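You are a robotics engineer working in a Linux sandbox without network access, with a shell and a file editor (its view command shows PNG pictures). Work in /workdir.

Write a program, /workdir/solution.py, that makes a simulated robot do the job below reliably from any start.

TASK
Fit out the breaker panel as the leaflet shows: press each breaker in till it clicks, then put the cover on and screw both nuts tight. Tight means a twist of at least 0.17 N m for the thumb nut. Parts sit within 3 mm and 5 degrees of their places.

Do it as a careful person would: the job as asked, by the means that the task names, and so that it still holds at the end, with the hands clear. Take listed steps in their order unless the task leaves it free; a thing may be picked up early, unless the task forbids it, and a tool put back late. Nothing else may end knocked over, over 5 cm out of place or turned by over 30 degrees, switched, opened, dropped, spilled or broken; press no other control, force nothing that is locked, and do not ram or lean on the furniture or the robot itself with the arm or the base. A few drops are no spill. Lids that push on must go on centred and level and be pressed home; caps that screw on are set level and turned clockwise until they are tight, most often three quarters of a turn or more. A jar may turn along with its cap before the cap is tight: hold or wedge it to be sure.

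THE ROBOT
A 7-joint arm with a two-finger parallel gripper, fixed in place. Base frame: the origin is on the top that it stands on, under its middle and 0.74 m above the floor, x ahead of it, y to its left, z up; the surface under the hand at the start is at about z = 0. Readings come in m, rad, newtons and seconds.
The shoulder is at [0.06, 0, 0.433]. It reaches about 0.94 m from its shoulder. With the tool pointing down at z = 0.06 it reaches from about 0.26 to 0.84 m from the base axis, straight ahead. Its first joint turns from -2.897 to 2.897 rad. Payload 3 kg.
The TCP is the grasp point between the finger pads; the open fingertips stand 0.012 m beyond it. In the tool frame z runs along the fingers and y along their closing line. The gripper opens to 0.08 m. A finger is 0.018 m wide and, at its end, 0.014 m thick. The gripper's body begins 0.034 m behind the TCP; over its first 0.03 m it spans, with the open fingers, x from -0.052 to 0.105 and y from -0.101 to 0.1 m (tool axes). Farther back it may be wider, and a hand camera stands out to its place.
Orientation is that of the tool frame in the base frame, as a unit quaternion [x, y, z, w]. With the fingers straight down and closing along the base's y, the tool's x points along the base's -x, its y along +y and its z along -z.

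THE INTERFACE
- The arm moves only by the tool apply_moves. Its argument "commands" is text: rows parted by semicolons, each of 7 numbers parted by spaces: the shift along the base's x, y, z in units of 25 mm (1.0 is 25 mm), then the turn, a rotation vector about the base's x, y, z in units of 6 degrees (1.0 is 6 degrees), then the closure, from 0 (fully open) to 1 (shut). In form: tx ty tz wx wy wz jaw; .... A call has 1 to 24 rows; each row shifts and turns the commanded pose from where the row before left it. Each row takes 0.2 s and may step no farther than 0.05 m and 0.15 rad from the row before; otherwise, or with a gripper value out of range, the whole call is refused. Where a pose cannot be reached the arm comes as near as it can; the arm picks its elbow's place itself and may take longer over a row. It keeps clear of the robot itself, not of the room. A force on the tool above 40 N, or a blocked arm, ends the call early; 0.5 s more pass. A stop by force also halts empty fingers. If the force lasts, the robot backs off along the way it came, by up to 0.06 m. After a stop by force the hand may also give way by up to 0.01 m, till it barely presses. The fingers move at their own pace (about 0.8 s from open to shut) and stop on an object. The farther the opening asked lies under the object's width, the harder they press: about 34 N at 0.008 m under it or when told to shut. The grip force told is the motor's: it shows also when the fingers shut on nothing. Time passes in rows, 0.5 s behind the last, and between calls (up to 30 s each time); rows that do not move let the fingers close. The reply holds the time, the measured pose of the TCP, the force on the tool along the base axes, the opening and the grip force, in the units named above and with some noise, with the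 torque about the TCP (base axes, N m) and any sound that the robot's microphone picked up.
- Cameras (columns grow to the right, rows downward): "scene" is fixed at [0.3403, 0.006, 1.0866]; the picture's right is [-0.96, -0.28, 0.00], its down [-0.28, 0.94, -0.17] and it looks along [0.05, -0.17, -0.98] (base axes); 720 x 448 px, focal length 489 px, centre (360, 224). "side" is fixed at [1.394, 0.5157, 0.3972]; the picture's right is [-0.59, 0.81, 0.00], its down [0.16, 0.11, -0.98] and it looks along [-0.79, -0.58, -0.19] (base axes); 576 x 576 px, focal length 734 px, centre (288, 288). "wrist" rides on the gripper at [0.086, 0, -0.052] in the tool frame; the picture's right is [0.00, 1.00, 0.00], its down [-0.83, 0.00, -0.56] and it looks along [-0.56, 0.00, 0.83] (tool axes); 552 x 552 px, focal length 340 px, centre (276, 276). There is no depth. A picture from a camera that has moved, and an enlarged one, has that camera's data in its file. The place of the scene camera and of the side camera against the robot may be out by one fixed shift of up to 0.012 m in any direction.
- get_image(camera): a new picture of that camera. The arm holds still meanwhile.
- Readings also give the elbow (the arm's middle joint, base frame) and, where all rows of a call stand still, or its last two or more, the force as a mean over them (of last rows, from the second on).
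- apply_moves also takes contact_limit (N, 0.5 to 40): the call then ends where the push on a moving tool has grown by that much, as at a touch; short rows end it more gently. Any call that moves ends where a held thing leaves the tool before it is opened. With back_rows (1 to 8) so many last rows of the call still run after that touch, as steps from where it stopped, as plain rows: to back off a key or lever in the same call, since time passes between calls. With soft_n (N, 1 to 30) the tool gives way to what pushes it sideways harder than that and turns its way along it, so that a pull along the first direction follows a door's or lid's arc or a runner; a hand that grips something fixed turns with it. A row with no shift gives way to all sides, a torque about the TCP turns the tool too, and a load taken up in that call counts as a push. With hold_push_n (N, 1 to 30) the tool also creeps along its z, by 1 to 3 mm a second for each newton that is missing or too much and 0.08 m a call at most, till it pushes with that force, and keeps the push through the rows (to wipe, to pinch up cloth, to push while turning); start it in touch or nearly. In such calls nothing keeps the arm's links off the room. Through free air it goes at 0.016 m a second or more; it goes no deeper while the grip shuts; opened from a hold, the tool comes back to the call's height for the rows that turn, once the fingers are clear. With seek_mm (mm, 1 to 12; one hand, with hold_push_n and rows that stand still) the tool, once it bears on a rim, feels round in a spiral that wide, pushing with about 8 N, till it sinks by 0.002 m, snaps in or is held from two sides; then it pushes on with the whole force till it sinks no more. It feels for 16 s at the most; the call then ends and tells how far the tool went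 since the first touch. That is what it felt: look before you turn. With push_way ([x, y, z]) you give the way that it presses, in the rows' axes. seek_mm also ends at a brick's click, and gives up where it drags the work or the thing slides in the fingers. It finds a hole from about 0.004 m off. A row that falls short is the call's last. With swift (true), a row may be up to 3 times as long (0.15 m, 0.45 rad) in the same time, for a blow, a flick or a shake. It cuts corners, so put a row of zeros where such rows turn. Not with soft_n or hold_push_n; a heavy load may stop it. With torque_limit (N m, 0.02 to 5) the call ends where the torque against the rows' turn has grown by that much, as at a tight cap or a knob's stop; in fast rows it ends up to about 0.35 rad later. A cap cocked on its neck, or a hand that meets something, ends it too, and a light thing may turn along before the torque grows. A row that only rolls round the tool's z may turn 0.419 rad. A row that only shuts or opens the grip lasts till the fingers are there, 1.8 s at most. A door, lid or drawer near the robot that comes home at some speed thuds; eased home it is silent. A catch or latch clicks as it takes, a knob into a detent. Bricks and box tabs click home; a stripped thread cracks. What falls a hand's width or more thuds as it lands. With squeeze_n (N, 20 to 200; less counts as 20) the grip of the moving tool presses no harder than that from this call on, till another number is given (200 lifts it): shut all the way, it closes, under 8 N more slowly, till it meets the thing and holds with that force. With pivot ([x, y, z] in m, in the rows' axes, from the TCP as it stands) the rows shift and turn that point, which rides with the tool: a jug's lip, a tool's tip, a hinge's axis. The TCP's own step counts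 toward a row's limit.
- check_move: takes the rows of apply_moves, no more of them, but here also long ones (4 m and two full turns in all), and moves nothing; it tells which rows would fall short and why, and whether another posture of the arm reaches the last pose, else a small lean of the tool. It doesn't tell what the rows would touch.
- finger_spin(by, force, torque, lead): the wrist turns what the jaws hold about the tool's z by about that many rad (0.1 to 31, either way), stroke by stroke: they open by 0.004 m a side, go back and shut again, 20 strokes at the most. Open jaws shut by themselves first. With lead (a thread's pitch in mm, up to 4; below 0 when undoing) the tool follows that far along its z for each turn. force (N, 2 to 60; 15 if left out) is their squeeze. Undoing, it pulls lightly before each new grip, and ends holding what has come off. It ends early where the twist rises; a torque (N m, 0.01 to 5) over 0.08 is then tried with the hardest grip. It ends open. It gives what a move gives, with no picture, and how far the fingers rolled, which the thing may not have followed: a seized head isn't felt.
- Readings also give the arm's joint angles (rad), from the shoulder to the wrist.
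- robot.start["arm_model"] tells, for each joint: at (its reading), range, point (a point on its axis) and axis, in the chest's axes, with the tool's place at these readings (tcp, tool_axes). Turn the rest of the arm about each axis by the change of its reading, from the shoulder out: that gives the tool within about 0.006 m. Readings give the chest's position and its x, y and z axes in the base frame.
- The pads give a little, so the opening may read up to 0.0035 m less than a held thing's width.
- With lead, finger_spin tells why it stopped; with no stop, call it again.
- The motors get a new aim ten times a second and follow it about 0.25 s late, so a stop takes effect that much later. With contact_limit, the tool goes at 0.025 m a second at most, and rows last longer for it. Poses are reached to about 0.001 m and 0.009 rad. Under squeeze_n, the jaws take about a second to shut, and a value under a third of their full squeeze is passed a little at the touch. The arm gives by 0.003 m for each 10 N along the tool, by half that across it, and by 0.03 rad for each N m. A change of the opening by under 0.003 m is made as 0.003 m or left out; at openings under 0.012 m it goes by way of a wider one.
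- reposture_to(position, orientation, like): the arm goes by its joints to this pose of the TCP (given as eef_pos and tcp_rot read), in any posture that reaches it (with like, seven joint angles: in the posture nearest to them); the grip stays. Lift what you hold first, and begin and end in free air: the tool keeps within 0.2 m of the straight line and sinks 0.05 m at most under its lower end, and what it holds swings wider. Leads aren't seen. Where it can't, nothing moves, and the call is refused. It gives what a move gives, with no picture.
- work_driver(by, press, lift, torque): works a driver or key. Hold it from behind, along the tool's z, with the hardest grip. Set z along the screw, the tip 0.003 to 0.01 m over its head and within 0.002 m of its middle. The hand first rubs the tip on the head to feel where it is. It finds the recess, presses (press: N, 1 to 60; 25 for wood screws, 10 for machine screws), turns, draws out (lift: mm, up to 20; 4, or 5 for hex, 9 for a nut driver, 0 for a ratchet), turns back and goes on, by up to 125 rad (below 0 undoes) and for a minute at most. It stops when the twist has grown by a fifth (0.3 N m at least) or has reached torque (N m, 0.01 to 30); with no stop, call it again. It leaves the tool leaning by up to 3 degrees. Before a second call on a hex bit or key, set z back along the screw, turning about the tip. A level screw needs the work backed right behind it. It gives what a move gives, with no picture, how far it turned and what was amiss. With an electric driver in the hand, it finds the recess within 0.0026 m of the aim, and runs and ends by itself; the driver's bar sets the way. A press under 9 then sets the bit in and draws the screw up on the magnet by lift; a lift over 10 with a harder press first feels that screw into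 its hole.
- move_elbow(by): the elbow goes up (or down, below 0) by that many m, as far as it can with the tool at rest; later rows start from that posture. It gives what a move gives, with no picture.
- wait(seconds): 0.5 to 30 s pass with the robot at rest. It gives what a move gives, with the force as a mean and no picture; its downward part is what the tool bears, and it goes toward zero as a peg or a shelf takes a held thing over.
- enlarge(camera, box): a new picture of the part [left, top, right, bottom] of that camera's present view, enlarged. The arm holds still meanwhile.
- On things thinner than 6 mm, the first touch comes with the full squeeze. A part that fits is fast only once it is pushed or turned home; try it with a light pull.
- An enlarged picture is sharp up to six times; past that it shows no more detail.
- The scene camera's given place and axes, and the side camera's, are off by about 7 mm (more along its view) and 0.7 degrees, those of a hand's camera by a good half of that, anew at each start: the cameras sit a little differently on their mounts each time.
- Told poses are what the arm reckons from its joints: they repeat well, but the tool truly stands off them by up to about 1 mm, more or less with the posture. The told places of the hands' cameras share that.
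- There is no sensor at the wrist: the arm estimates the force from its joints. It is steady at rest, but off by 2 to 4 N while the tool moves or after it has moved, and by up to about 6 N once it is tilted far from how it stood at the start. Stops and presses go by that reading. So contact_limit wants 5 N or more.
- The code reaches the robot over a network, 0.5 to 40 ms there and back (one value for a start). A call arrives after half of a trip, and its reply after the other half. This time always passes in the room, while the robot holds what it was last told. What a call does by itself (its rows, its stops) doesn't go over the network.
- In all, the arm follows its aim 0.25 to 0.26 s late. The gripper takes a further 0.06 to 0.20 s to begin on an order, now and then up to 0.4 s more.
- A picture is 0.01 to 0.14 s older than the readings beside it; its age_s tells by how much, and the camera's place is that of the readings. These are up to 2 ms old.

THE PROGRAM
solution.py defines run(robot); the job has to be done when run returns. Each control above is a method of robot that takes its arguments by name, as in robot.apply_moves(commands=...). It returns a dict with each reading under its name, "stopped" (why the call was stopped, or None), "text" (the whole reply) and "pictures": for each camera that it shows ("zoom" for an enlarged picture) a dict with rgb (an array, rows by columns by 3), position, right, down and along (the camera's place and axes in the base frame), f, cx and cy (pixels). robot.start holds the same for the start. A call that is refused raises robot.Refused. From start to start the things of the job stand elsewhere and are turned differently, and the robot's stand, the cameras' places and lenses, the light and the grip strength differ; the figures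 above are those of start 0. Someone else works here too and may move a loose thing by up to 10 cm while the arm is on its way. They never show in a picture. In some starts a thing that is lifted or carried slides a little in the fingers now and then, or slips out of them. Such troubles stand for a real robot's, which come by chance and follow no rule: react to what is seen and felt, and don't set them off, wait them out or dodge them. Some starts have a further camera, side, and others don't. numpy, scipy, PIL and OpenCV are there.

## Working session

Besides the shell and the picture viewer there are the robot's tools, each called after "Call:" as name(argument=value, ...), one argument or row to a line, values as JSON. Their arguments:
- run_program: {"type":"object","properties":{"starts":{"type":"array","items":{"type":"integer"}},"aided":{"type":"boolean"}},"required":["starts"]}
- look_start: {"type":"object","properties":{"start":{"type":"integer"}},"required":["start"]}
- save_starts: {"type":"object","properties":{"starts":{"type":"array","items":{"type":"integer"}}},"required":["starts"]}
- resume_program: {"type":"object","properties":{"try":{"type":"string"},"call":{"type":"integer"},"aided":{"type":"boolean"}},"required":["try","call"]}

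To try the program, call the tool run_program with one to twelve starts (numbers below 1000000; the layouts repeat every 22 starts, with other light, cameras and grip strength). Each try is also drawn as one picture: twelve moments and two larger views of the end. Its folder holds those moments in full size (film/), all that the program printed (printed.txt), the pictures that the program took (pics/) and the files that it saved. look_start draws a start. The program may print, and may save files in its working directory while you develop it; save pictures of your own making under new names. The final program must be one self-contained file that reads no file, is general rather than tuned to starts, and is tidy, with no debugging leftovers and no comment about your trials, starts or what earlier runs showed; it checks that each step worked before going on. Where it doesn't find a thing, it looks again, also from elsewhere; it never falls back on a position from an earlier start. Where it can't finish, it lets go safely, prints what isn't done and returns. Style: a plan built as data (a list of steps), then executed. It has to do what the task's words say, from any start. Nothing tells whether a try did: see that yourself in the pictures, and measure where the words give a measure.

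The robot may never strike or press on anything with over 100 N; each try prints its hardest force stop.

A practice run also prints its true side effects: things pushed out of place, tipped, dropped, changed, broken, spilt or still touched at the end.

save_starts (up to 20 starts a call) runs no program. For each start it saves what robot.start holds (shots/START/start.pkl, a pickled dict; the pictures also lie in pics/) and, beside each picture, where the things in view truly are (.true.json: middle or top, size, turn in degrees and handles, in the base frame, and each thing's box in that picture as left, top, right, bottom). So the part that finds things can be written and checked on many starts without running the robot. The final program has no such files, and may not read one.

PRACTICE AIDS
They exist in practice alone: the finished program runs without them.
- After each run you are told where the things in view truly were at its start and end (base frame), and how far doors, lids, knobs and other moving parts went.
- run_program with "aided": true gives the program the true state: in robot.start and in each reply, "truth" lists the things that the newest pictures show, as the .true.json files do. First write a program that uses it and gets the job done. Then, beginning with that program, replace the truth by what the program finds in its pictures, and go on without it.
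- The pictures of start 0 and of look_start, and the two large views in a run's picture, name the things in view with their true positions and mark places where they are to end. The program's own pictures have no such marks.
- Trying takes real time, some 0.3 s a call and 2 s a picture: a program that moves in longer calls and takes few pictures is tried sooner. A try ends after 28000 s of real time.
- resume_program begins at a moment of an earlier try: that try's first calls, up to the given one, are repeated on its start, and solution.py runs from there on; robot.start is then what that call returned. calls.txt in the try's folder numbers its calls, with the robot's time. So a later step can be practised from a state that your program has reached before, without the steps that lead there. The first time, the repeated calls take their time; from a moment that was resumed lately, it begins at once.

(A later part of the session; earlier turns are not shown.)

```bash
cd /workdir; cat src/d_find.py src/e_arm.py src/f_hand.py
```

```text
# ---------------------------------------------------------------- finding things

LIGHT, WARM, GREEN = range(3)


def likely_places(view, z, centre, size, merit, count):
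    """The best poses on a level for a pattern; merit(patch) scores it from the mean tints of rectangles."""
    step = 4 * MM
    ticks = np.arange(-size / 2, size / 2, step)
    grid = np.dstack([*np.meshgrid(ticks, ticks), np.zeros((len(ticks),) * 2)])
    found = []
    for yaw in np.arange(0, 360, 4) * DEG:
        level = flat(centre[0], centre[1], yaw, z)
        pixels = view.project(carry(level, grid))
        plan = view.read(view.tint, pixels)

        def patch(x0, x1, y0, y1):
            mean = cv2.blur(plan, (int((x1 - x0) * MM / step) | 1, int((y1 - y0) * MM / step) | 1))
            return np.roll(mean, (-round((y0 + y1) / 2 * MM / step), -round((x0 + x1) / 2 * MM / step)), (0, 1))

        score = np.where(((pixels > 0) & (pixels < view.size)).all(-1), merit(patch), -9)
        for _ in range(2):
            row, column = np.unravel_index(score.argmax(), score.shape)
            found.append((score[row, column], level @ shift(ticks[column], ticks[row], -z)))
            score[max(row - 10, 0):row + 10, max(column - 10, 0):column + 10] = -9
    places = []
    for _, pose in sorted(found, key=lambda entry: -entry[0]):
        if len(places) < count and not any(near(pose, other, 15 * MM, 15 * DEG) for other in places):
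            places.append(pose)
    return places


def panel_merit(patch):
    """A copper strip on a dark tray."""
    scores = []
    for x0, x1 in ((-98, -32), (-32, 32), (32, 98)):
        strip, tray, rail = patch(x0, x1, 20, 30), patch(x0, x1, -16, 12), patch(x0, x1, 37, 43)
        scores.append(np.minimum(strip[..., WARM] - np.maximum(tray[..., WARM], rail[..., WARM]), 0.6)
                      + 0.3 * np.clip(strip[..., LIGHT] - tray[..., LIGHT], -1, 0.5)
                      + 0.3 * np.clip(patch(x0, x1, -70, -46)[..., LIGHT] - tray[..., LIGHT], -1, 0.3))
    ends = np.maximum(patch(-118, -106, 20, 30)[..., WARM], patch(106, 118, 20, 30)[..., WARM])
    return np.mean(scores, 0) + 0.5 * np.min(scores, 0) + 0.3 * np.minimum(patch(-98, 98, 20, 30)[..., WARM] - ends, 0.5)


def cover_merit(patch):
    """A grey plate with a yellow sticker, a black handle and a white strip."""
    plate = (patch(-110, -30, -72, -32) + patch(-110, 110, 46, 74)) / 2
    sticker, handle, strip = patch(50, 100, -65, -45), patch(-16, 16, -57, -47), patch(-98, 98, 29, 37)
    return (np.minimum(sticker[..., GREEN] - plate[..., GREEN], 0.7)
            + 0.5 * np.minimum(sticker[..., WARM] - plate[..., WARM], 1)
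            + np.minimum(plate[..., LIGHT] - handle[..., LIGHT], 0.5)
            + 1.5 * np.minimum(strip[..., LIGHT] - plate[..., LIGHT], 0.3)
            - np.abs(strip[..., WARM] - plate[..., WARM]) / 2)


def find_panel(view):
    centre = view.on_level(view.centre, 0)
    places = likely_places(view, TRAY_Z, centre, 1.5, panel_merit, 5)
    return best_fit(fit([view], PANEL, place @ shift(x), leeway(0.03, 0.1, 8 * MM, 0.7 * DEG), reach=7 * MM)
                    for place in places for x in (-8 * MM, 0, 8 * MM))


def find_cover(view, around, blinds):
    places = likely_places(view, COVER_REST_Z + PLATE, around, 0.9, cover_merit, 4)
    slack = leeway(0.03, 0.1, 3 * MM, 1 * DEG)
    rough = best_fit(fit([view], COVER, place @ shift(z=COVER_REST_Z), slack, blinds, 8 * MM) for place in places)
    return search([view], COVER, rough.pose, slack, blinds, (14, 7, 3)) if rough.support > 0.4 else rough


def find_leaflet(views, panel):
    """The leaflet behind the panel, by its eight dark drawings on light paper."""
    middles = np.array([(x, y, 0) for x in (-152, -51, 51, 152) for y in (58, 196)]) * MM
    drawings = middles[:, None] + np.array([(-22, 0, 0), (0, 0, 0), (22, 0, 0), (0, -14, 0), (0, 14, 0)]) * MM
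    paper = middles[:, None] + np.array([(-25, -44, 0), (20, -44, 0), (-20, 45, 0), (-46, -30, 0), (46, 30, 0)]) * MM
    poses = np.array([panel @ flat(x, y, yaw) @ LEAFLET_LEAN for x, y, yaw in product(
        np.arange(-0.24, 0.24, 0.012), np.arange(0.09, 0.3, 0.008), np.arange(-24, 25, 3) * DEG)])
    spots = np.einsum("nij,kj->nki", poses[:, :3, :3], np.r_[paper, drawings].reshape(-1, 3)) + poses[:, None, :3, 3]
    score = np.zeros(len(poses))
    for view in views:
        pixels = view.project(spots)
        light = view.read(cv2.GaussianBlur(view.tint[..., LIGHT], (0, 0), 2), pixels).reshape(len(poses), 2, 8, -1).mean(3)
        inside = ((pixels > 0) & (pixels < view.size)).reshape(len(poses), 2, 8, -1).all((1, 3))
        score += (np.clip(light[:, 0] - light[:, 1], -0.4, 0.4) * inside).sum(1)
    slack, blinds = leeway(0.03, 0.1, 3 * MM), [(panel, PANEL.solids[:5])]
    rough = best_fit(fit(views, LEAFLET, poses[k], slack, blinds, 8 * MM) for k in np.argsort(-score)[:6])
    rough = search(views, LEAFLET, rough.pose, slack, blinds, (14, 7))
    return best_fit(search(views, LEAFLET, rough.pose @ shift(x), slack, blinds, (7,)) for x in (-0.101, 0, 0.101))


# ---------------------------------------------------------------- clearances and the arm's geometry

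FAR = 40 * MM            # clearances are not told apart beyond this
FULL_GAP = 80 * MM
TIP = 12 * MM            # the fingertips beyond the TCP
CAMERA = shift(0.0864, 0, -0.052) @ turn(Y, -34.22 * DEG) @ turn(Z, np.pi / 2)
DOWN = turn(Y, np.pi)    # fingers straight down, the camera on the base's -x side
PALM = [box(-21, 21, -102, 102, -70, -35), box(-25, 25, -104, 106, -135, -70), box(-46, 46, -46, 46, -170, -100),
        box(-45, 45, -92, 0, -150, -105), box(-53, -29, -18, 18, -84, -45), box(74, 108, -16, 16, -86, -48),
        box(25, 80, -10, 10, -102, -72)]
FIXTURES = [box(-1500, 1500, -1500, 1500, -100, 0), box(-1500, 1500, -1500, 1500, 930, 1000),     # table, cameras
            box(-210, 152, -122, 236, 0, 103), box(-100, 138, -100, 100, 100, 245),                # pedestal, foot
            box(-15, 135, -75, 75, 245, 500), box(-205, -125, 155, 235, 100, 1000)]                # column, pole


def fingers(gap, widest=None):
    """The two fingers at this gap, or all that they sweep between it and the widest."""
    inner, outer = gap / MM / 2, (widest or gap) / MM / 2
    return [box(-half, half, *sorted((side * (inner + near_side), side * (outer + far_side))), z0, z1)
            for side in (-1, 1) for half, near_side, far_side, z0, z1 in
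            ((9, 0, 14.5, -7, 9), (6.5, 0, 14.5, 9, TIP / MM), (10.5, 8, 26, -35, -7))]


def spread(solids):
    """Boxes as poses of their middles and half sizes."""
    solids = np.asarray(solids)
    poses = np.tile(np.eye(4), (len(solids), 1, 1))
    poses[:, :3, 3] = solids.mean(1)
    return poses, (solids[:, 1] - solids[:, 0]) / 2


class Obstacles:
    """Boxes in the room, given as (pose, boxes)."""

    def __init__(self, things):
        self.poses = np.concatenate([pose @ spread(solids)[0] for pose, solids in things])
        self.half = np.concatenate([spread(solids)[1] for _, solids in things])

    def distances(self, points):
        local = np.einsum("nki,kij->nkj", points[:, None] - self.poses[:, :3, 3], self.poses[:, :3, :3])
        return np.linalg.norm(np.maximum(np.abs(local) - self.half, 0), axis=2)

    def clearance(self, poses, solids, grip=np.eye(4)):
        """For each pose, how far at least the boxes that ride on it stay from the obstacles."""
        poses = np.reshape(poses, (-1, 4, 4))
        if len(poses) > 400:
            return np.concatenate([self.clearance(poses[k:k + 400], solids, grip) for k in range(0, len(poses), 400)])
        own, half = spread(solids)
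        riding = (poses[:, None] @ (grip @ own)).reshape(-1, 4, 4)
        half = np.tile(half, (len(poses), 1))
        mine, theirs = np.nonzero(self.distances(riding[:, :3, 3]) < np.linalg.norm(half, axis=1)[:, None] + FAR)
        a, b, back = half[mine], self.half[theirs], riding[mine, :3, :3].transpose(0, 2, 1)
        axes = back @ self.poses[theirs, :3, :3]
        gone = np.einsum("nij,nj->ni", back, self.poses[theirs, :3, 3] - riding[mine, :3, 3])
        size = np.abs(axes)
        gaps = [np.abs(gone) - a - np.einsum("nij,nj->ni", size, b),
                np.abs(np.einsum("nij,ni->nj", axes, gone)) - b - np.einsum("nij,ni->nj", size, a)]
        for i, j, k in ((0, 1, 2), (1, 2, 0), (2, 0, 1)):
            reach = (a[:, [j]] * size[:, k] + a[:, [k]] * size[:, j]
                     + np.roll(b, -1, 1) * np.roll(size[:, i], -2, 1) + np.roll(b, -2, 1) * np.roll(size[:, i], -1, 1))
            gap = np.abs(gone[:, [k]] * axes[:, j] - gone[:, [j]] * axes[:, k]) - reach
            length = np.sqrt(np.maximum(1 - axes[:, i] ** 2, 1e-9))
            gaps.append(np.where(length > 0.01, gap / length, -1))
        result = np.full(len(poses), FAR)
        np.minimum.at(result, mine // len(own), np.hstack(gaps).max(1))
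        return result


class Arm:
    """Forward and inverse kinematics, for many postures at a time."""

    def __init__(self, start):
        model = start["arm_model"]
        chest = frame(start["chest position"], np.transpose(start["chest axes"]))
        self.rest = np.array(model["at"])
        self.low, self.high = np.transpose(model["range"]) + [[0.1], [-0.1]]
        self.low[3] = 0.62      # short of the outstretched elbow
        self.points = carry(chest, model["point"])
        self.axes = np.array([unit(chest[:3, :3] @ axis) for axis in model["axis"]])
        self.tool = chest @ frame(model["tcp"], Rotation.from_matrix(np.transpose(model["tool_axes"])).as_matrix())
        elbow, wrist, flange = self.points[[3, 4, 6]]
        hinge, forearm, side, spindle = self.axes[3:]
        head = flange + (wrist - flange) @ spindle * spindle
        balls = [(3, elbow + k * hinge, 0.07) for k in (-0.05, 0.05)]
        balls += [(4, wrist - k * forearm, 0.065) for k in (0.36, 0.29, 0.22)]
        balls += [(4, wrist - k * forearm + 0.07 * side, 0.058) for k in (0.15, 0.08, 0)]
        balls += [(5, wrist, 0.06), (5, (wrist + head) / 2, 0.058)]
        balls += [(5, head + k * spindle, 0.052) for k in (-0.04, 0.03)]
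        self.ball_links, self.ball_centres, self.ball_radii = map(np.array, zip(*balls))

    def links(self, joints):
        changes = np.reshape(joints, (-1, 7)) - self.rest
        turns = Rotation.from_rotvec((changes[..., None] * self.axes).reshape(-1, 3)).as_matrix().reshape(-1, 7, 3, 3)
        links = np.tile(np.eye(4), (len(changes), 7, 1, 1))
        links[..., :3, :3] = turns
        links[..., :3, 3] = self.points - np.einsum("nkij,kj->nki", turns, self.points)
        for k in range(1, 7):
            links[:, k] = links[:, k - 1] @ links[:, k]
        return links

    def tools(self, joints):
        return self.links(joints)[:, 6] @ self.tool

    def clearance(self, joints, obstacles):
        links = self.links(joints)[:, self.ball_links]
        centres = np.einsum("nkij,kj->nki", links[..., :3, :3], self.ball_centres) + links[..., :3, 3]
        gaps = obstacles.distances(centres.reshape(-1, 3)).min(1).reshape(len(links), -1) - self.ball_radii
        return gaps.min(1)

    def spare_reach(self, tools):
        """How much farther the wrist could be from the shoulder, at these poses of the tool."""
        shoulder, elbow, wrist = self.points[[1, 3, 4]]
        lever = carry(inverse(self.tool), wrist)
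        x, y, z = np.einsum("nji,nj->in", tools[:, :3, :3], shoulder - tools[:, :3, 3])
        needed = np.hypot(np.hypot(x, y) - np.hypot(*lever[:2]), z - lever[2])
        return np.linalg.norm(elbow - shoulder) + np.linalg.norm(wrist - elbow) - needed

    def strain(self, joints):
        """How awkward postures are: near a stop, or with the elbow swung out."""
        room = np.minimum(joints - self.low, self.high - joints)
        return (np.maximum(1 - room / 0.35, 0) ** 2).sum(-1) + 0.6 * joints[..., 2] ** 2

    def solve(self, goals, seeds, steps=60, relax=1.0):
        """Postures for the goals, and whether each is reached; relax draws them to easy ones."""
        joints = np.array(seeds, float).reshape(-1, 7)
        goals = np.reshape(goals, (-1, 4, 4))
        for step in range(steps + 1):
            links = self.links(joints)
            tools = links[:, 6] @ self.tool
            swing = rotation_vector(goals[:, :3, :3] @ tools[:, :3, :3].transpose(0, 2, 1))
            error = np.hstack([goals[:, :3, 3] - tools[:, :3, 3], 0.25 * swing])
            if step == steps:
                return joints, np.linalg.norm(error, axis=1) < 0.5 * MM
            axes = np.einsum("nkij,kj->nki", links[..., :3, :3], self.axes)
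            points = np.einsum("nkij,kj->nki", links[..., :3, :3], self.points) + links[..., :3, 3]
            slopes = np.dstack([np.cross(axes, tools[:, None, :3, 3] - points), 0.25 * axes])
            wish = 0.3 * (np.maximum(self.low + 0.35 - joints, 0) - np.maximum(joints - self.high + 0.35, 0))
            wish[:, 2] -= 0.1 * joints[:, 2]
            wish *= relax * (step < steps - 12)
            free = np.ones_like(joints)
            for _ in range(2):
                moving = slopes * free[..., None]
                rest = error - np.einsum("nki,nk->ni", moving, wish)
                square = moving.transpose(0, 2, 1) @ moving + 1e-4 * np.eye(6)
                change = free * wish + (moving @ np.linalg.solve(square, rest[..., None]))[..., 0]
                free *= ~((joints <= self.low) & (change < 0) | (joints >= self.high) & (change > 0))
            change /= np.maximum(np.abs(change).max(1, keepdims=True) / 0.35, 1)
            joints = np.clip(joints + change, self.low, self.high)

    def postures(self, goals, obstacles, room=15 * MM, onward=()):
        """The easiest clear posture for each goal and its strain, which is infinite where there is none.

        Each of the onward lists holds poses that must lie a small move of the joints away.
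        """
        goals = np.reshape(goals, (-1, 4, 4))
        seeds = np.array([(-0.2 * roll, 0.3, 0, 2.2, roll, bend, spin) for spin in (-2.3, 0.7)
                          for roll, bend in ((0, 0.4), (-1.4, 0.9), (1.4, 0.9), (-2.6, 0.3), (2.6, 0.3))])
        count, seeds = len(seeds), np.tile(seeds, (len(goals), 1, 1))
        wrists = goals[:, :3, 3] - 0.2 * goals[:, :3, 2] - self.points[0]
        seeds[..., 0] += np.arctan2(wrists[:, 1], wrists[:, 0])[:, None]
        joints, reached = self.solve(np.repeat(goals, count, 0), seeds, 50)
        strain = np.where(reached & (self.clearance(joints, obstacles) > room), self.strain(joints), np.inf)
        for poses in onward:
            some = np.flatnonzero(np.isfinite(strain))
            if len(some):
                ends, reached = self.solve(np.asarray(poses)[some // count], joints[some], 14, 0)
                change = np.abs(ends - joints[some]).max(1)
                reached &= (change < 0.8) & (self.clearance(ends, obstacles) > room)
                strain[some] += np.where(reached, 3 * np.maximum(change - 0.3, 0), np.inf)
        strain = strain.reshape(-1, count)
        return joints.reshape(-1, count, 7)[np.arange(len(goals)), strain.argmin(1)], strain.min(1)


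# ---------------------------------------------------------------- moving and looking

HOVER = 75 * MM          # this far back from a grip, the wrist camera looks right at it
ROOM = 25 * MM           # kept round the arm on its longer ways
GIVE = 0.33 * MM         # of the arm for each newton


@dataclass
class Load:
    part: object
    pose: np.ndarray     # in the tool's frame
    taken: object        # the hold by which it was picked up


class Hand:
    """The robot's controls in terms of poses."""

    def __init__(self, robot):
        self.robot = robot
        self.arm = Arm(robot.start)
        self.random = np.random.default_rng(0)
        self.mount = np.eye(4)      # the wrist camera's true place against its told one
        self.closure = 0.0
        self.load = None
        self.clicks = 0
        self.note(robot.start)
        told = View(robot.start["pictures"]["wrist"]).told @ inverse(CAMERA)
        self.bias = shift(*self.pose[:3, 3] - told[:3, 3])      # between the camera's told place and the tool's

    def note(self, reply):
        self.reply = reply
        self.pose = frame(reply["eef_pos"], Rotation.from_quat(reply["tcp_rot"]).as_matrix())
        self.joints = np.array(reply["joint angles"], float)
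        self.gap = float(reply["finger_gap"])
        self.force = np.array(reply["ft_force"], float)
        sounds = reply.get("text", "").partition("heard:")[2].partition("\n")[0]
        self.clicks += "snap" in sounds or "click" in sounds
        return reply.get("stopped")

    def check(self, reply):
        """Note a reply and make sure that the load is still held; tells why the call was stopped, if it was."""
        stopped = self.note(reply)
        if self.load and stopped:
            self.note(self.robot.wait(seconds=0.6))
        if self.load and self.gap < self.load.taken.grip.width - 6 * MM:
            load, self.load = self.load, None
            load.part.pose = self.pose @ load.pose
            raise Dropped(load.part)
        return stopped

    def send(self, steps, **options):
        """Run rows, each a shift and a rotation vector; tells why they were stopped, if they were."""
        rows = [" ".join(f"{value:.4f}" for value in (*step[:3] / (25 * MM), *step[3:] / (6 * DEG), self.closure))
                for step in steps]
        for first in range(0, len(rows), 24):
            stopped = self.check(self.robot.apply_moves(commands="; ".join(rows[first:first + 24]), **options))
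            if stopped:
                return stopped
        return None

    def move(self, goal, stride=15 * MM, **options):
        """Go straight to the goal."""
        way = offset(self.pose, goal)
        count = int(max(np.linalg.norm(way[:3]) / stride, np.linalg.norm(way[3:]) / 0.08)) + 1
        return self.send([way / count] * count + [np.zeros(6)], **options)

    def lower(self, goal, stride):
        """Go to the goal or till something is touched; tells how high over the goal the tool then is."""
        for _ in range(3):
            before = self.pose
            if not self.move(goal, stride, contact_limit=6) or near(self.pose, before, 2 * MM, 1) or near(self.pose, goal, 4 * MM, 1):
                break
        return self.pose[2, 3] - goal[2, 3]

    def ease(self):
        """Rise by as much as the arm has given under its push."""
        self.send([np.r_[max(self.force[2], 0) * GIVE * Z, 0, 0, 0], np.zeros(6)])

    def open(self, gap=FULL_GAP):
        self.closure = float(np.clip(1 - gap / FULL_GAP, 0, 1))
        self.load = None
        self.send([np.zeros(6)] * 3)

    def shut(self, squeeze=200):
        self.closure = 1.0
        self.send([np.zeros(6)] * 4, squeeze_n=squeeze)

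    def clearance(self, joints, obstacles):
        tools = self.arm.tools(joints)
        room = np.minimum(self.arm.clearance(joints, obstacles), obstacles.clearance(tools, PALM + fingers(self.gap)))
        if self.load:
            room = np.minimum(room, obstacles.clearance(tools, self.load.part.shape.hull, self.load.pose))
        return room

    def route(self, goal, obstacles):
        """Postures from here to the goal posture, with clear ways between them."""
        ends = np.array([self.joints, goal])
        tools, tight = self.arm.tools(ends), self.clearance(ends, obstacles)
        inward = -np.c_[tools[:, :2, 3], np.zeros(2)]
        raised = [self.arm.solve([shift(*(rise * Z + pull * way)) @ tool for tool, way in zip(tools, inward)], ends, 20, 0)[0]
                  for rise, pull in ((0.04, 0), (0.1, 0), (0.1, 0.1), (0.2, 0.1), (0.3, -0.2))]
        shares = self.random.random((40, 1))
        scattered = [a + shares * (b - a) + self.random.normal(0, 0.2, (40, 7)) * self.random.random((40, 1)) * 2
                     for a, b in raised[1::2]]
        nodes = np.clip(np.concatenate(raised + scattered), self.arm.low, self.arm.high)
        nodes = np.concatenate([ends, nodes[self.clearance(nodes, obstacles) > min(ROOM, tight.min())]])
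        lengths = 0.2 + np.linalg.norm((nodes[:, None] - nodes) * [1, 1.5, 1, 1, 0.5, 0.5, 0.3], axis=2)
        clear = {}

        def passable(a, b):
            if (a, b) not in clear:
                way = np.linspace(nodes[a], nodes[b], int(np.abs(nodes[b] - nodes[a]).max() / 0.03) + 2)
                gone = np.linalg.norm(self.arm.tools(way)[:, None, :3, 3] - tools[:, :3, 3], axis=2)
                needed = np.minimum(ROOM, (tight - 2 * MM + 0.08 * gone).min(1))
                clear[a, b] = (self.clearance(way, obstacles) > needed).all()
            lengths[a, b] *= clear[a, b]
            return clear[a, b]

        for _ in range(400):
            before, path = dijkstra(lengths, indices=0, return_predecessors=True)[1], [1]
            while path[0] > 0:
                path.insert(0, before[path[0]])
            if path[0] < 0:
                break
            if all(passable(a, b) for a, b in zip(path, path[1:])):
                return nodes[path]
        raise Trouble("no clear way for the arm")

    def reposture(self, joints):
        """Go to a posture that is not far off; where the arm declines that, its tool goes along the same way."""
        tool = self.arm.tools(joints)[0]
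        try:
            stopped = self.check(self.robot.reposture_to(position=tool[:3, 3].tolist(), like=joints.tolist(),
                                                         orientation=Rotation.from_matrix(tool[:3, :3]).as_quat().tolist()))
        except self.robot.Refused:
            dbg('Refused', self.joints, joints, tool[:3, 3], self.clearance(np.array([self.joints, joints]), Obstacles([(np.eye(4), FIXTURES)])))
            tools = self.arm.tools(np.linspace(self.joints, joints, int(np.abs(joints - self.joints).max() / 0.03) + 2))
            stopped = self.send([offset(a, b) for a, b in zip(tools, tools[1:])])
            dbg('  went', self.joints, mm(inverse(tool) @ self.pose))
        if stopped:
            raise Trouble(f"the arm was stopped on its way: {stopped}")

    def travel(self, goal, obstacles):
        """Go to a posture round the obstacles."""
        path = self.route(goal, obstacles)
        for a, b in zip(path, path[1:]):
            for joints in np.linspace(a, b, int((np.abs(b - a) / [0.5, 0.5, 0.5, 0.5, 1, 1, 1.5]).max()) + 2)[1:]:
                self.reposture(joints)

    def view(self, picture):
        """A picture from the wrist, which also tells the tool's pose more finely than the readings do."""
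        view = View(picture)
        view.told = self.bias @ view.told
        view.pose = view.told @ self.mount
        self.pose = view.told @ inverse(CAMERA)
        view.blinds = [(self.pose, [solid + [[-1.5 * MM], [1.5 * MM]] for solid in fingers(self.gap)])]
        return view

    def look(self):
        return self.view(self.robot.get_image(camera="wrist")["pictures"]["wrist"])

    def zoom(self, wide, point, size):
        """An enlargement of the wide view, of a square of this size round a point."""
        half = np.clip(size / 2 * wide.scale(point), wide.size[0] / 12, wide.size.min() / 2)
        middle = np.clip(wide.project(point), half, wide.size - half)
        square = [int(round(value)) for value in (*(middle - half), *(middle + half))]
        return self.view(self.robot.enlarge(camera="wrist", box=square)["pictures"]["zoom"])
```

```bash
cd /workdir; cat src/g_grips.py src/h_parts.py src/j_bench.py 
```

```text
# ---------------------------------------------------------------- grips

@dataclass
class Grip:
    pose: np.ndarray     # of the tool, in the part's frame
    width: float
    cost: float = 0.0
    play: float = 14 * MM

    @property
    def opening(self):
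        return min(self.width + self.play, FULL_GAP)

    @property
    def hand(self):
        return PALM + fingers(self.width, self.opening)


def pinches(shape, solid, axis, middle, step, turns=range(0, 360, 10), penalty=0.0):
    """Grips on the two faces of a box across one axis, with the pads well on them and the hand clear of the part."""
    others = [k for k in range(3) if k != axis]
    centre, width = solid.mean(0), solid[1, axis] - solid[0, axis]
    ticks = [centre[k] + step * np.arange(-n, n + 1) for k in others
             for n in [int(((solid[1, k] - solid[0, k]) / 2 + 3 * MM) / step)]]
    places = np.tile(centre, (len(ticks[0]) * len(ticks[1]), 1))
    places[:, others] = list(product(*ticks))
    closing, first = np.eye(3)[axis], np.eye(3)[others[0]]
    axes = [np.array([np.cross(side * closing, along), side * closing, along]).T for side in (-1, 1)
            for along in (turn(closing, angle * DEG)[:3, :3] @ first for angle in turns)]
    poses = np.array([frame(place, each) for place in places for each in axes])
    pad = np.array([(x, 0, z) for x in np.linspace(-7.5, 7.5, 6) for z in np.linspace(-6, 10, 6)]) * MM
    spots = np.einsum("nij,kj->nki", poses[:, :3, :3], pad) + poses[:, None, :3, 3]
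    share = ((spots > solid[0]) & (spots < solid[1])).all(2).mean(1)
    lever = np.linalg.norm((poses[:, :3, 3] - middle)[:, others], axis=1)
    cost = penalty + 1.5 * (1 - share) + 15 * lever
    keep = np.flatnonzero(share >= 0.4)
    hand = PALM + fingers(width + 3 * MM, Grip(np.eye(4), width).opening)
    keep = keep[Obstacles([(np.eye(4), shape.hull)]).clearance(poses[keep], hand) > 1.4 * MM]
    return [Grip(poses[k], width, cost[k]) for k in keep]


@cache
def grips(kind):
    """All ways to hold a loose part of this kind."""
    if kind == "nut":
        return [Grip(shift(z=rise) @ turn(Z, yaw * DEG) @ turn(Y, lean * DEG) @ DOWN, 2 * NUT_RADIUS,
                     lean ** 2 / 600 + 100 * (rise - 14.5 * MM))
                for yaw in range(0, 360, 15) for lean in range(-40, 41, 10) for rise in np.array([14.5, 16.5, 19]) * MM]
    if kind == "cover":
        handle, middle = COVER.solids[-1], np.array([0, HANDLE_Y, 0.012])
        return (pinches(COVER, handle, 1, middle, 2.5 * MM, range(0, 360, 10))
                + pinches(COVER, handle, 0, middle, 2.5 * MM, range(0, 360, 10), 1.0))
    shape, middle = BREAKERS[kind], np.array([0, 0, 0.03])
    half = shape.solids[0][1, 0] / MM
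    found = pinches(shape, box(-half, half, -22, 22, 52, 65), 1, middle, 2.5 * MM)
    found += pinches(shape, box(-half, half, -38, 38, 3, 51), 1, middle, 6 * MM, range(0, 360, 15), 1.5)
    found += pinches(shape, box(-half, half, -38, 38, 3, 52), 0, middle, 10 * MM, range(0, 360, 15), 0.3)
    for y0, y1, top in ((-36, -22, 52), (22, 36, 52), (-22, -3, 65), (5, 22, 65)):
        found += pinches(shape, box(-half, half, y0, y1, 0, top), 2, middle, 4 * MM, range(0, 360, 15), 0.3)
    return found


# ---------------------------------------------------------------- finding and following the loose parts

@cache
def skin(kind):
    """Points on a part's surface, their normals scaled by area, and which of them are coloured."""
    if kind == "nut":
        ways = np.array([(np.cos(angle), np.sin(angle), 0) for angle in np.arange(16) * np.pi / 8])
        points = np.concatenate([ways * 6.5 + 14 * Z, ways * 10 + 14 * Z, ways * 12.1 + 11.5 * Z, ways * 12.1 + 6.5 * Z])
        normals = np.concatenate([np.tile(Z * 11, (16, 1)), np.tile(Z * 15, (16, 1)), ways * 24, ways * 24])
        return points * MM, normals * MM ** 2, np.ones(len(points), bool)
    points, normals, coloured = [], [], []
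    for solid, step, colour in zip(SHAPES[kind].solids, (11 * MM, 6 * MM), (False, True)):
        counts = np.maximum(np.round((solid[1] - solid[0]) / step), 1)
        cell = (solid[1] - solid[0]) / counts
        for axis, side in product(range(3), (0, 1)):
            ticks = [[solid[side, k]] if k == axis else solid[0, k] + (np.arange(counts[k]) + 0.5) * cell[k] for k in range(3)]
            for point in product(*ticks):
                points.append(point)
                normals.append(np.eye(3)[axis] * (2 * side - 1) * cell.prod() / cell[axis])
                coloured.append(colour)
    return np.array(points), np.array(normals), np.array(coloured)


@cache
def rests(kind):
    """The poses in which a part lies still on the table, with its middle over the origin; upright comes first."""
    turns = [np.eye(4)] + [turn(axis, angle * DEG) for axis in (Y, X) for angle in (-90, 90) if kind in POLES]
    shape = SHAPES[kind]
    points = np.concatenate([corners(solid) for solid in shape.hull])
    return [shift(*-carry(each, shape.middle)[:2], -carry(each, points)[:, 2].min()) @ each for each in turns]


def colour_maps(view, cast):
    """How much each pixel looks like each kind of part, and like a breaker's grey body."""
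    _, warm, green = (view.tint - cast).transpose(2, 0, 1)
    gold = ramp(green, 0.17, 0.37) * ramp(warm, 0.5, 0.8)
    return {"red": ramp(-green, 0.3, 0.5), "green": ramp(green, 0.25, 0.45) * ramp(-warm, -0.5, -0.3),
            "blue": ramp(-warm, 0.25, 0.45), "yellow": gold, "nut": gold,
            "body": ramp(-warm, -0.24, -0.1) * ramp(warm, -0.6, -0.4) * ramp(-np.abs(green), -0.4, -0.25)}


def colour_cast(views, panel):
    """The tint that the camera gives to the panel's grey walls and tray."""
    points = carry(panel, [(x, y, z) for x in np.linspace(-0.09, 0.09, 9) for y, z in
                           ((-0.02, TRAY_Z), (0, TRAY_Z), (-0.0781, 0.04), (-0.0749, 0.04), (0.0749, 0.04), (0.0781, 0.04))])
    tints = [view.read(view.tint, view.project(points))[view.shows(points, [(panel, PANEL.solids)])] for view in views]
    return np.median(np.concatenate(tints), 0) * [0, 1, 1]


def exposure(view, kind, poses, blinds):
    """For each pose: the pixels of the part's skin points, the areas that they show, and those with nothing in the way."""
    points, normals, _ = skin(kind)
    spots = np.einsum("nij,kj->nki", poses[:, :3, :3], points) + poses[:, None, :3, 3]
    eyes = np.einsum("nji,nj->ni", poses[:, :3, :3], view.eye - poses[:, :3, 3])[:, None] + 0 * points
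    depths = np.maximum((spots - view.eye) @ view.pose[:3, 2], 0.01)
    free = np.maximum(((eyes - points) * normals).sum(2), 0) * view.focal ** 2 / depths ** 3
    facing = free > 0
    free[facing] *= ~hidden(np.broadcast_to(points, eyes.shape)[facing], eyes[facing], SHAPES[kind].solids[:3])
    shown = free.copy()
    shown[free > 0] *= view.shows(spots[free > 0], blinds)
    return view.project(spots), shown, free


def likeness(view, maps, kind, poses, blinds, sliver=3):
    """For each pose: how well the picture's colours suit the part, its share in sight, and its coloured area.

    A colour of which fewer pixels should show than a sliver has gets the benefit of the doubt.
    """
    pixels, shown, free = exposure(view, kind, poses, blinds)
    coloured = skin(kind)[2]
    shares = [((view.read(maps[name], pixels) * shown)[:, which].sum(1) + sliver) / (shown[:, which].sum(1) + sliver)
              for name, which in ((kind, coloured), ("body", ~coloured)) if which.any()]
    return np.min(shares, 0), shown.sum(1) / free.sum(1), shown[:, coloured].sum(1)


def right_way_round(view, kind, pose, blinds):
    """A breaker's pose or its half turn, whichever suits its rivets, screws and toggle windows; and how clearly."""
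    half, poles = SHAPES[kind].solids[0][1, 0] / MM, (np.arange(POLES[kind]) - (POLES[kind] - 1) / 2) * PITCH / MM
    marks = [((x, y, 44), (1, 1, 0)) for x in (-half, half) for y in (27, -12)]
    marks += [((x + aside, -30 + along, 52.5), (0.25, 0, 0)) for x in poles for aside, along in product((-1.8, 1.8), repeat=2)]
    marks += [((x + aside, 9.5, 65), (-0.3, 0, 0)) for x in poles for aside in (-2, 2)]
    points, weights = np.array([mark[0] for mark in marks]) * MM, np.array([mark[1] for mark in marks])
    here, there = carry(pose, points), carry(pose, points * [1, -1, 1])
    seen = np.logical_and(*(view.shows(spots, [(pose, SHAPES[kind].solids), *blinds]) for spots in (here, there)))
    evidence = ((view.read(view.tint, view.project(here)) - view.read(view.tint, view.project(there))) * weights)[seen].sum()
    return (pose if evidence >= 0 else pose @ turn(Z, np.pi)), abs(evidence)


def refine(view, maps, kind, area, pose, blinds):
    """A part's pose fitted to the picture, with a merit from its edges, its colours and the size of its blob."""
    slack = leeway(0.01, 0.25 if kind in POLES else 1e-3, 1 * MM)
    found = fit([view], SHAPES[kind], pose, slack, blinds, 5 * MM)
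    if kind in POLES:
        other, clearness = right_way_round(view, kind, found.pose, blinds)
        found = fit([view], SHAPES[kind], other if clearness > 0.3 else found.pose, slack, blinds, 2 * MM)
    (suits,), (share,), (size,) = likeness(view, maps, kind, found.pose[None], blinds)
    merit = found.support * suits * min(size / area, area / (size + 1e-9)) ** 0.5 * ramp(share, 0.1, 0.4)
    if kind == "nut":
        hole, *face = view.read(view.tint, view.project(carry(found.pose, [(0, 0, NUT_HEIGHT), *skin(kind)[0][:16]])))[:, LIGHT]
        merit *= ramp(np.median(face) - hole, 0, 0.25) * ramp(size / area, 0.55, 0.8)
    return merit, found.pose


def explain(view, maps, kind, blob, level, blinds):
    """The part of this kind, resting on that level, that best explains a blob of its colour, with its merit."""
    centre, area = blob
    points, _, coloured = skin(kind)
    yaws = np.arange(0, 360, 10 if kind in POLES else 360) * DEG
    poses = np.array([shift(z=level) @ turn(Z, yaw) @ rest for rest in rests(kind)[::2] for yaw in yaws])
    anchors = poses[:, :3, :3] @ points[coloured].mean(0) + poses[:, :3, 3]
    aims = view.on_level(np.tile(centre, (len(poses), 1)), anchors[:, 2:])
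    poses[:, :3, 3] += aims - anchors
    for _ in range(2):
        pixels, shown, free = exposure(view, kind, poses, blinds)
        weights = (shown + 1e-3 * free + 1e-9)[:, coloured, None]
        poses[:, :3, 3] += aims - view.on_level((pixels[:, coloured] * weights).sum(1) / weights.sum(1), anchors[:, 2:])
    suits, _, expected = likeness(view, maps, kind, poses, blinds)
    score = suits * np.minimum(expected / area, area / (expected + 1e-9)) ** 0.5
    best = 0.0, poses[0]
    for k in np.argsort(-score)[:6]:
        if score[k] > max(0.5, score.max() - 0.2) and best[0] < 0.75:
            best = max(best, refine(view, maps, kind, area, poses[k], blinds), key=lambda entry: entry[0])
    return best


def blobs(view, colour):
    """Middles and areas of the patches of a colour that are about as big as a breaker's cap or a nut."""
    bridge = max(3, int(2 * MM * view.scale(view.on_level(view.size / 2, 0.02))) | 1)
    mask = cv2.morphologyEx((colour > 0.5).astype(np.uint8), cv2.MORPH_CLOSE, np.ones((bridge, bridge), np.uint8))
    _, _, stats, centres = cv2.connectedComponentsWithStats(mask)
    found = [(centre + 0.5, area) for centre, area in zip(centres[1:], stats[1:, cv2.CC_STAT_AREA]) if area > 30]
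    return [(centre, area) for centre, area in found
            if 100 < area / (MM * view.scale(view.on_level(centre, 0.02))) ** 2 < 8000]


# ---------------------------------------------------------------- what is known of the table

@dataclass(eq=False)
class Part:
    kind: str
    pose: np.ndarray
    quality: float = 0.0       # of the sighting that gave the pose
    seen: int = 0              # the number of the last picture that showed it
    doubts: int = 0            # pictures since then that should have shown it
    fitted: bool = False

    @property
    def shape(self):
        return SHAPES[self.kind]

    @property
    def middle(self):
        return carry(self.pose, self.shape.middle)


class Bench:
    """The panel, the leaflet and the parts, as they were last seen."""

    def __init__(self):
        self.panel = np.eye(4)
        self.leaflet = None
        self.cover_rest = []             # the block under the cover, once the cover is off it
        self.parts = []
        self.cast = np.zeros(3)
        self.pictures = 0
        self.footing = [np.zeros(2)]     # points that are known to lie on the table

    @property
    def level(self):
        return self.panel[2, 3]

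    def loose(self, kind):
        return [part for part in self.parts if part.kind == kind and not part.fitted]

    def fitted_in(self, seat):
        return next((part for part in self.parts if part.fitted and near(part.pose, self.panel @ seat, 10 * MM, np.pi)), None)

    def missing(self):
        return [kind for kind, count in KIT.items() if sum(part.kind == kind for part in self.parts) < count]

    def surroundings(self):
        """The leaflet, the wall behind it, and the ends of the table, where other work stands."""
        if self.leaflet is None:
            leaflet, hull = self.panel @ shift(y=0.11) @ LEAFLET_LEAN, [box(-400, 400, -4, 307, -150, 4)]
        else:
            leaflet, hull = self.leaflet, LEAFLET.hull
        wall = carry(inverse(self.panel) @ leaflet, (0, 0.303, 0))[1] / MM + 20
        return [(leaflet, hull), (self.panel, [box(-1500, 1500, wall, 900, 0, 1000), box(390, 1500, -150, 900, 0, 56),
                                               box(560, 1500, -150, 900, 0, 280), box(-1500, -500, -100, 900, 0, 60)])]

    def obstacles(self, *without, table=True):
        parts = [(part.pose, part.shape.hull) for part in self.parts if part not in without]
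        return Obstacles([(np.eye(4), FIXTURES[0 if table else 1:]), (self.panel, PANEL.hull),
                          *self.surroundings(), *self.cover_rest, *parts])

    def blinds(self, *without):
        """What may hide things from a camera."""
        things = [(np.eye(4), FIXTURES[2:]), (self.panel, PANEL.solids[:5])]
        things += [] if self.leaflet is None else [(self.leaflet, LEAFLET.solids)]
        return things + [(part.pose, part.shape.solids) for part in self.parts if part not in without]

    def on_table(self, point):
        """Whether a point lies where the kit's parts can be: before the wall and short of the other work."""
        x, y, _ = carry(inverse(self.panel), point)
        return -0.48 < x < 0.34 and -0.48 < y < 0.3

    def take_in(self, view, enlarge):
        """Bring the parts up to date from a wrist picture; enlarge(point, size) gives a closer view for new ones."""
        self.pictures += 1
        maps = colour_maps(view, self.cast)
        self.follow_cover(view)
        for kind in (*POLES, "nut"):
            for blob in blobs(view, maps[kind]):
                self.follow_blob(view, maps, kind, blob, enlarge)
            for part in self.loose(kind):
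                if part.seen < self.pictures:
                    self.follow_edges(view, maps, part)
            spare = sum(part.kind == kind for part in self.parts) - KIT[kind]
            for part in sorted(self.loose(kind), key=lambda part: (-part.doubts, part.seen, part.quality))[:max(spare, 0)]:
                self.parts.remove(part)

    def follow_edges(self, view, maps, part):
        """Confirm, doubt or forget a part that its colour did not show."""
        blinds, sharpness = self.blinds(part), view.scale(part.middle)
        (suits,), (share,), _ = likeness(view, maps, part.kind, part.pose[None], blinds, (9 * MM * sharpness) ** 2)
        if share < 0.6 or sharpness < 700 or unit(view.eye - part.middle)[2] < 0.25:
            return
        found = fit([view], part.shape, part.pose, leeway(5 * MM, 0.1 if part.kind in POLES else 1e-3, 1 * MM), blinds)
        if suits < 0.3:
            self.parts.remove(part)
        elif suits < 0.6 or found.support < 0.6:
            part.doubts += 1
        elif sharpness > 1300:
            part.pose, part.seen, part.doubts = found.pose, self.pictures, 0

    def owner(self, view, kind, pixel):
        """The known part of this kind whose colour should show at the pixel."""
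        points, _, coloured = skin(kind)
        misses = {part: np.linalg.norm(view.project(carry(part.pose, points[coloured])) - pixel, axis=1).min()
                  / view.scale(part.middle) for part in self.parts if part.kind == kind}
        return min((part for part in misses if misses[part] < 10 * MM), key=misses.get, default=None)

    def follow_blob(self, view, maps, kind, blob, enlarge):
        part = self.owner(view, kind, blob[0])
        blinds = self.blinds(part)
        spot = view.on_level(blob[0], 0.06 if kind in POLES else 0.009)
        if part.fitted if part else not (self.on_table(spot) and view.shows(spot[None], blinds)[0]):
            return
        merit, pose = refine(view, maps, kind, blob[1], part.pose, blinds) if part else (0.0, None)
        if merit < 0.6:
            merit, pose = max((merit + 0.05, pose), explain(view, maps, kind, blob, self.level, blinds), key=lambda entry: entry[0])
        if merit < 0.3:
            return
        middle = carry(pose, SHAPES[kind].middle)
        sharpness = view.scale(middle)
        known = part and near(part.pose, pose, 5 * MM, 8 * DEG)
        if not known and sharpness < 2000:
            close = enlarge(middle, 0.16 if kind in POLES else 0.08)
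            maps, sharpness = colour_maps(close, self.cast), close.scale(middle)
            points, _, coloured = skin(kind)
            expected = close.project(carry(pose, points[coloured].mean(0)))
            blob = min(blobs(close, maps[kind]), key=lambda each: np.linalg.norm(each[0] - expected) / each[1] ** 0.5, default=None)
            if blob is None:
                return
            merit, pose = refine(close, maps, kind, blob[1], pose, blinds)
            if merit < 0.7:
                merit, pose = max((merit, pose), explain(close, maps, kind, blob, self.level, blinds), key=lambda entry: entry[0])
        if not known and merit < 0.5:
            return
        if part is None:
            part = Part(kind, pose)
            self.parts.append(part)
        quality = merit * min(sharpness, 2000) / 2000
        if not known or quality > 0.7 * part.quality:
            part.pose, part.quality = pose, quality
        part.seen, part.doubts = self.pictures, 0

    def follow_cover(self, view):
        part = next((part for part in self.parts if part.kind == "cover"), None)
        blinds = self.blinds(part)
        if part and (part.fitted or view.shows(carry(part.pose, COVER.edges).mean(1), blinds).mean() < 0.5):
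            return
        found = search([view], COVER, part.pose, leeway(0.01, 0.05, 3 * MM, 1 * DEG), blinds, (4,)) if part else Fit(np.eye(4))
        around = carry(self.panel, (0.25, 0, 0))
        if found.support < 0.75 and view.shows(around[None])[0]:
            found = best_fit([found, find_cover(view, around, blinds)])
        if found.support > 0.6 and found.points > 150:
            if part is None:
                part = Part("cover", found.pose)
                self.parts.append(part)
            if found.support > min(0.8, part.quality) or not near(found.pose, part.pose, 20 * MM, 10 * DEG):
                part.pose, part.quality = found.pose, found.support
            part.seen = self.pictures
```

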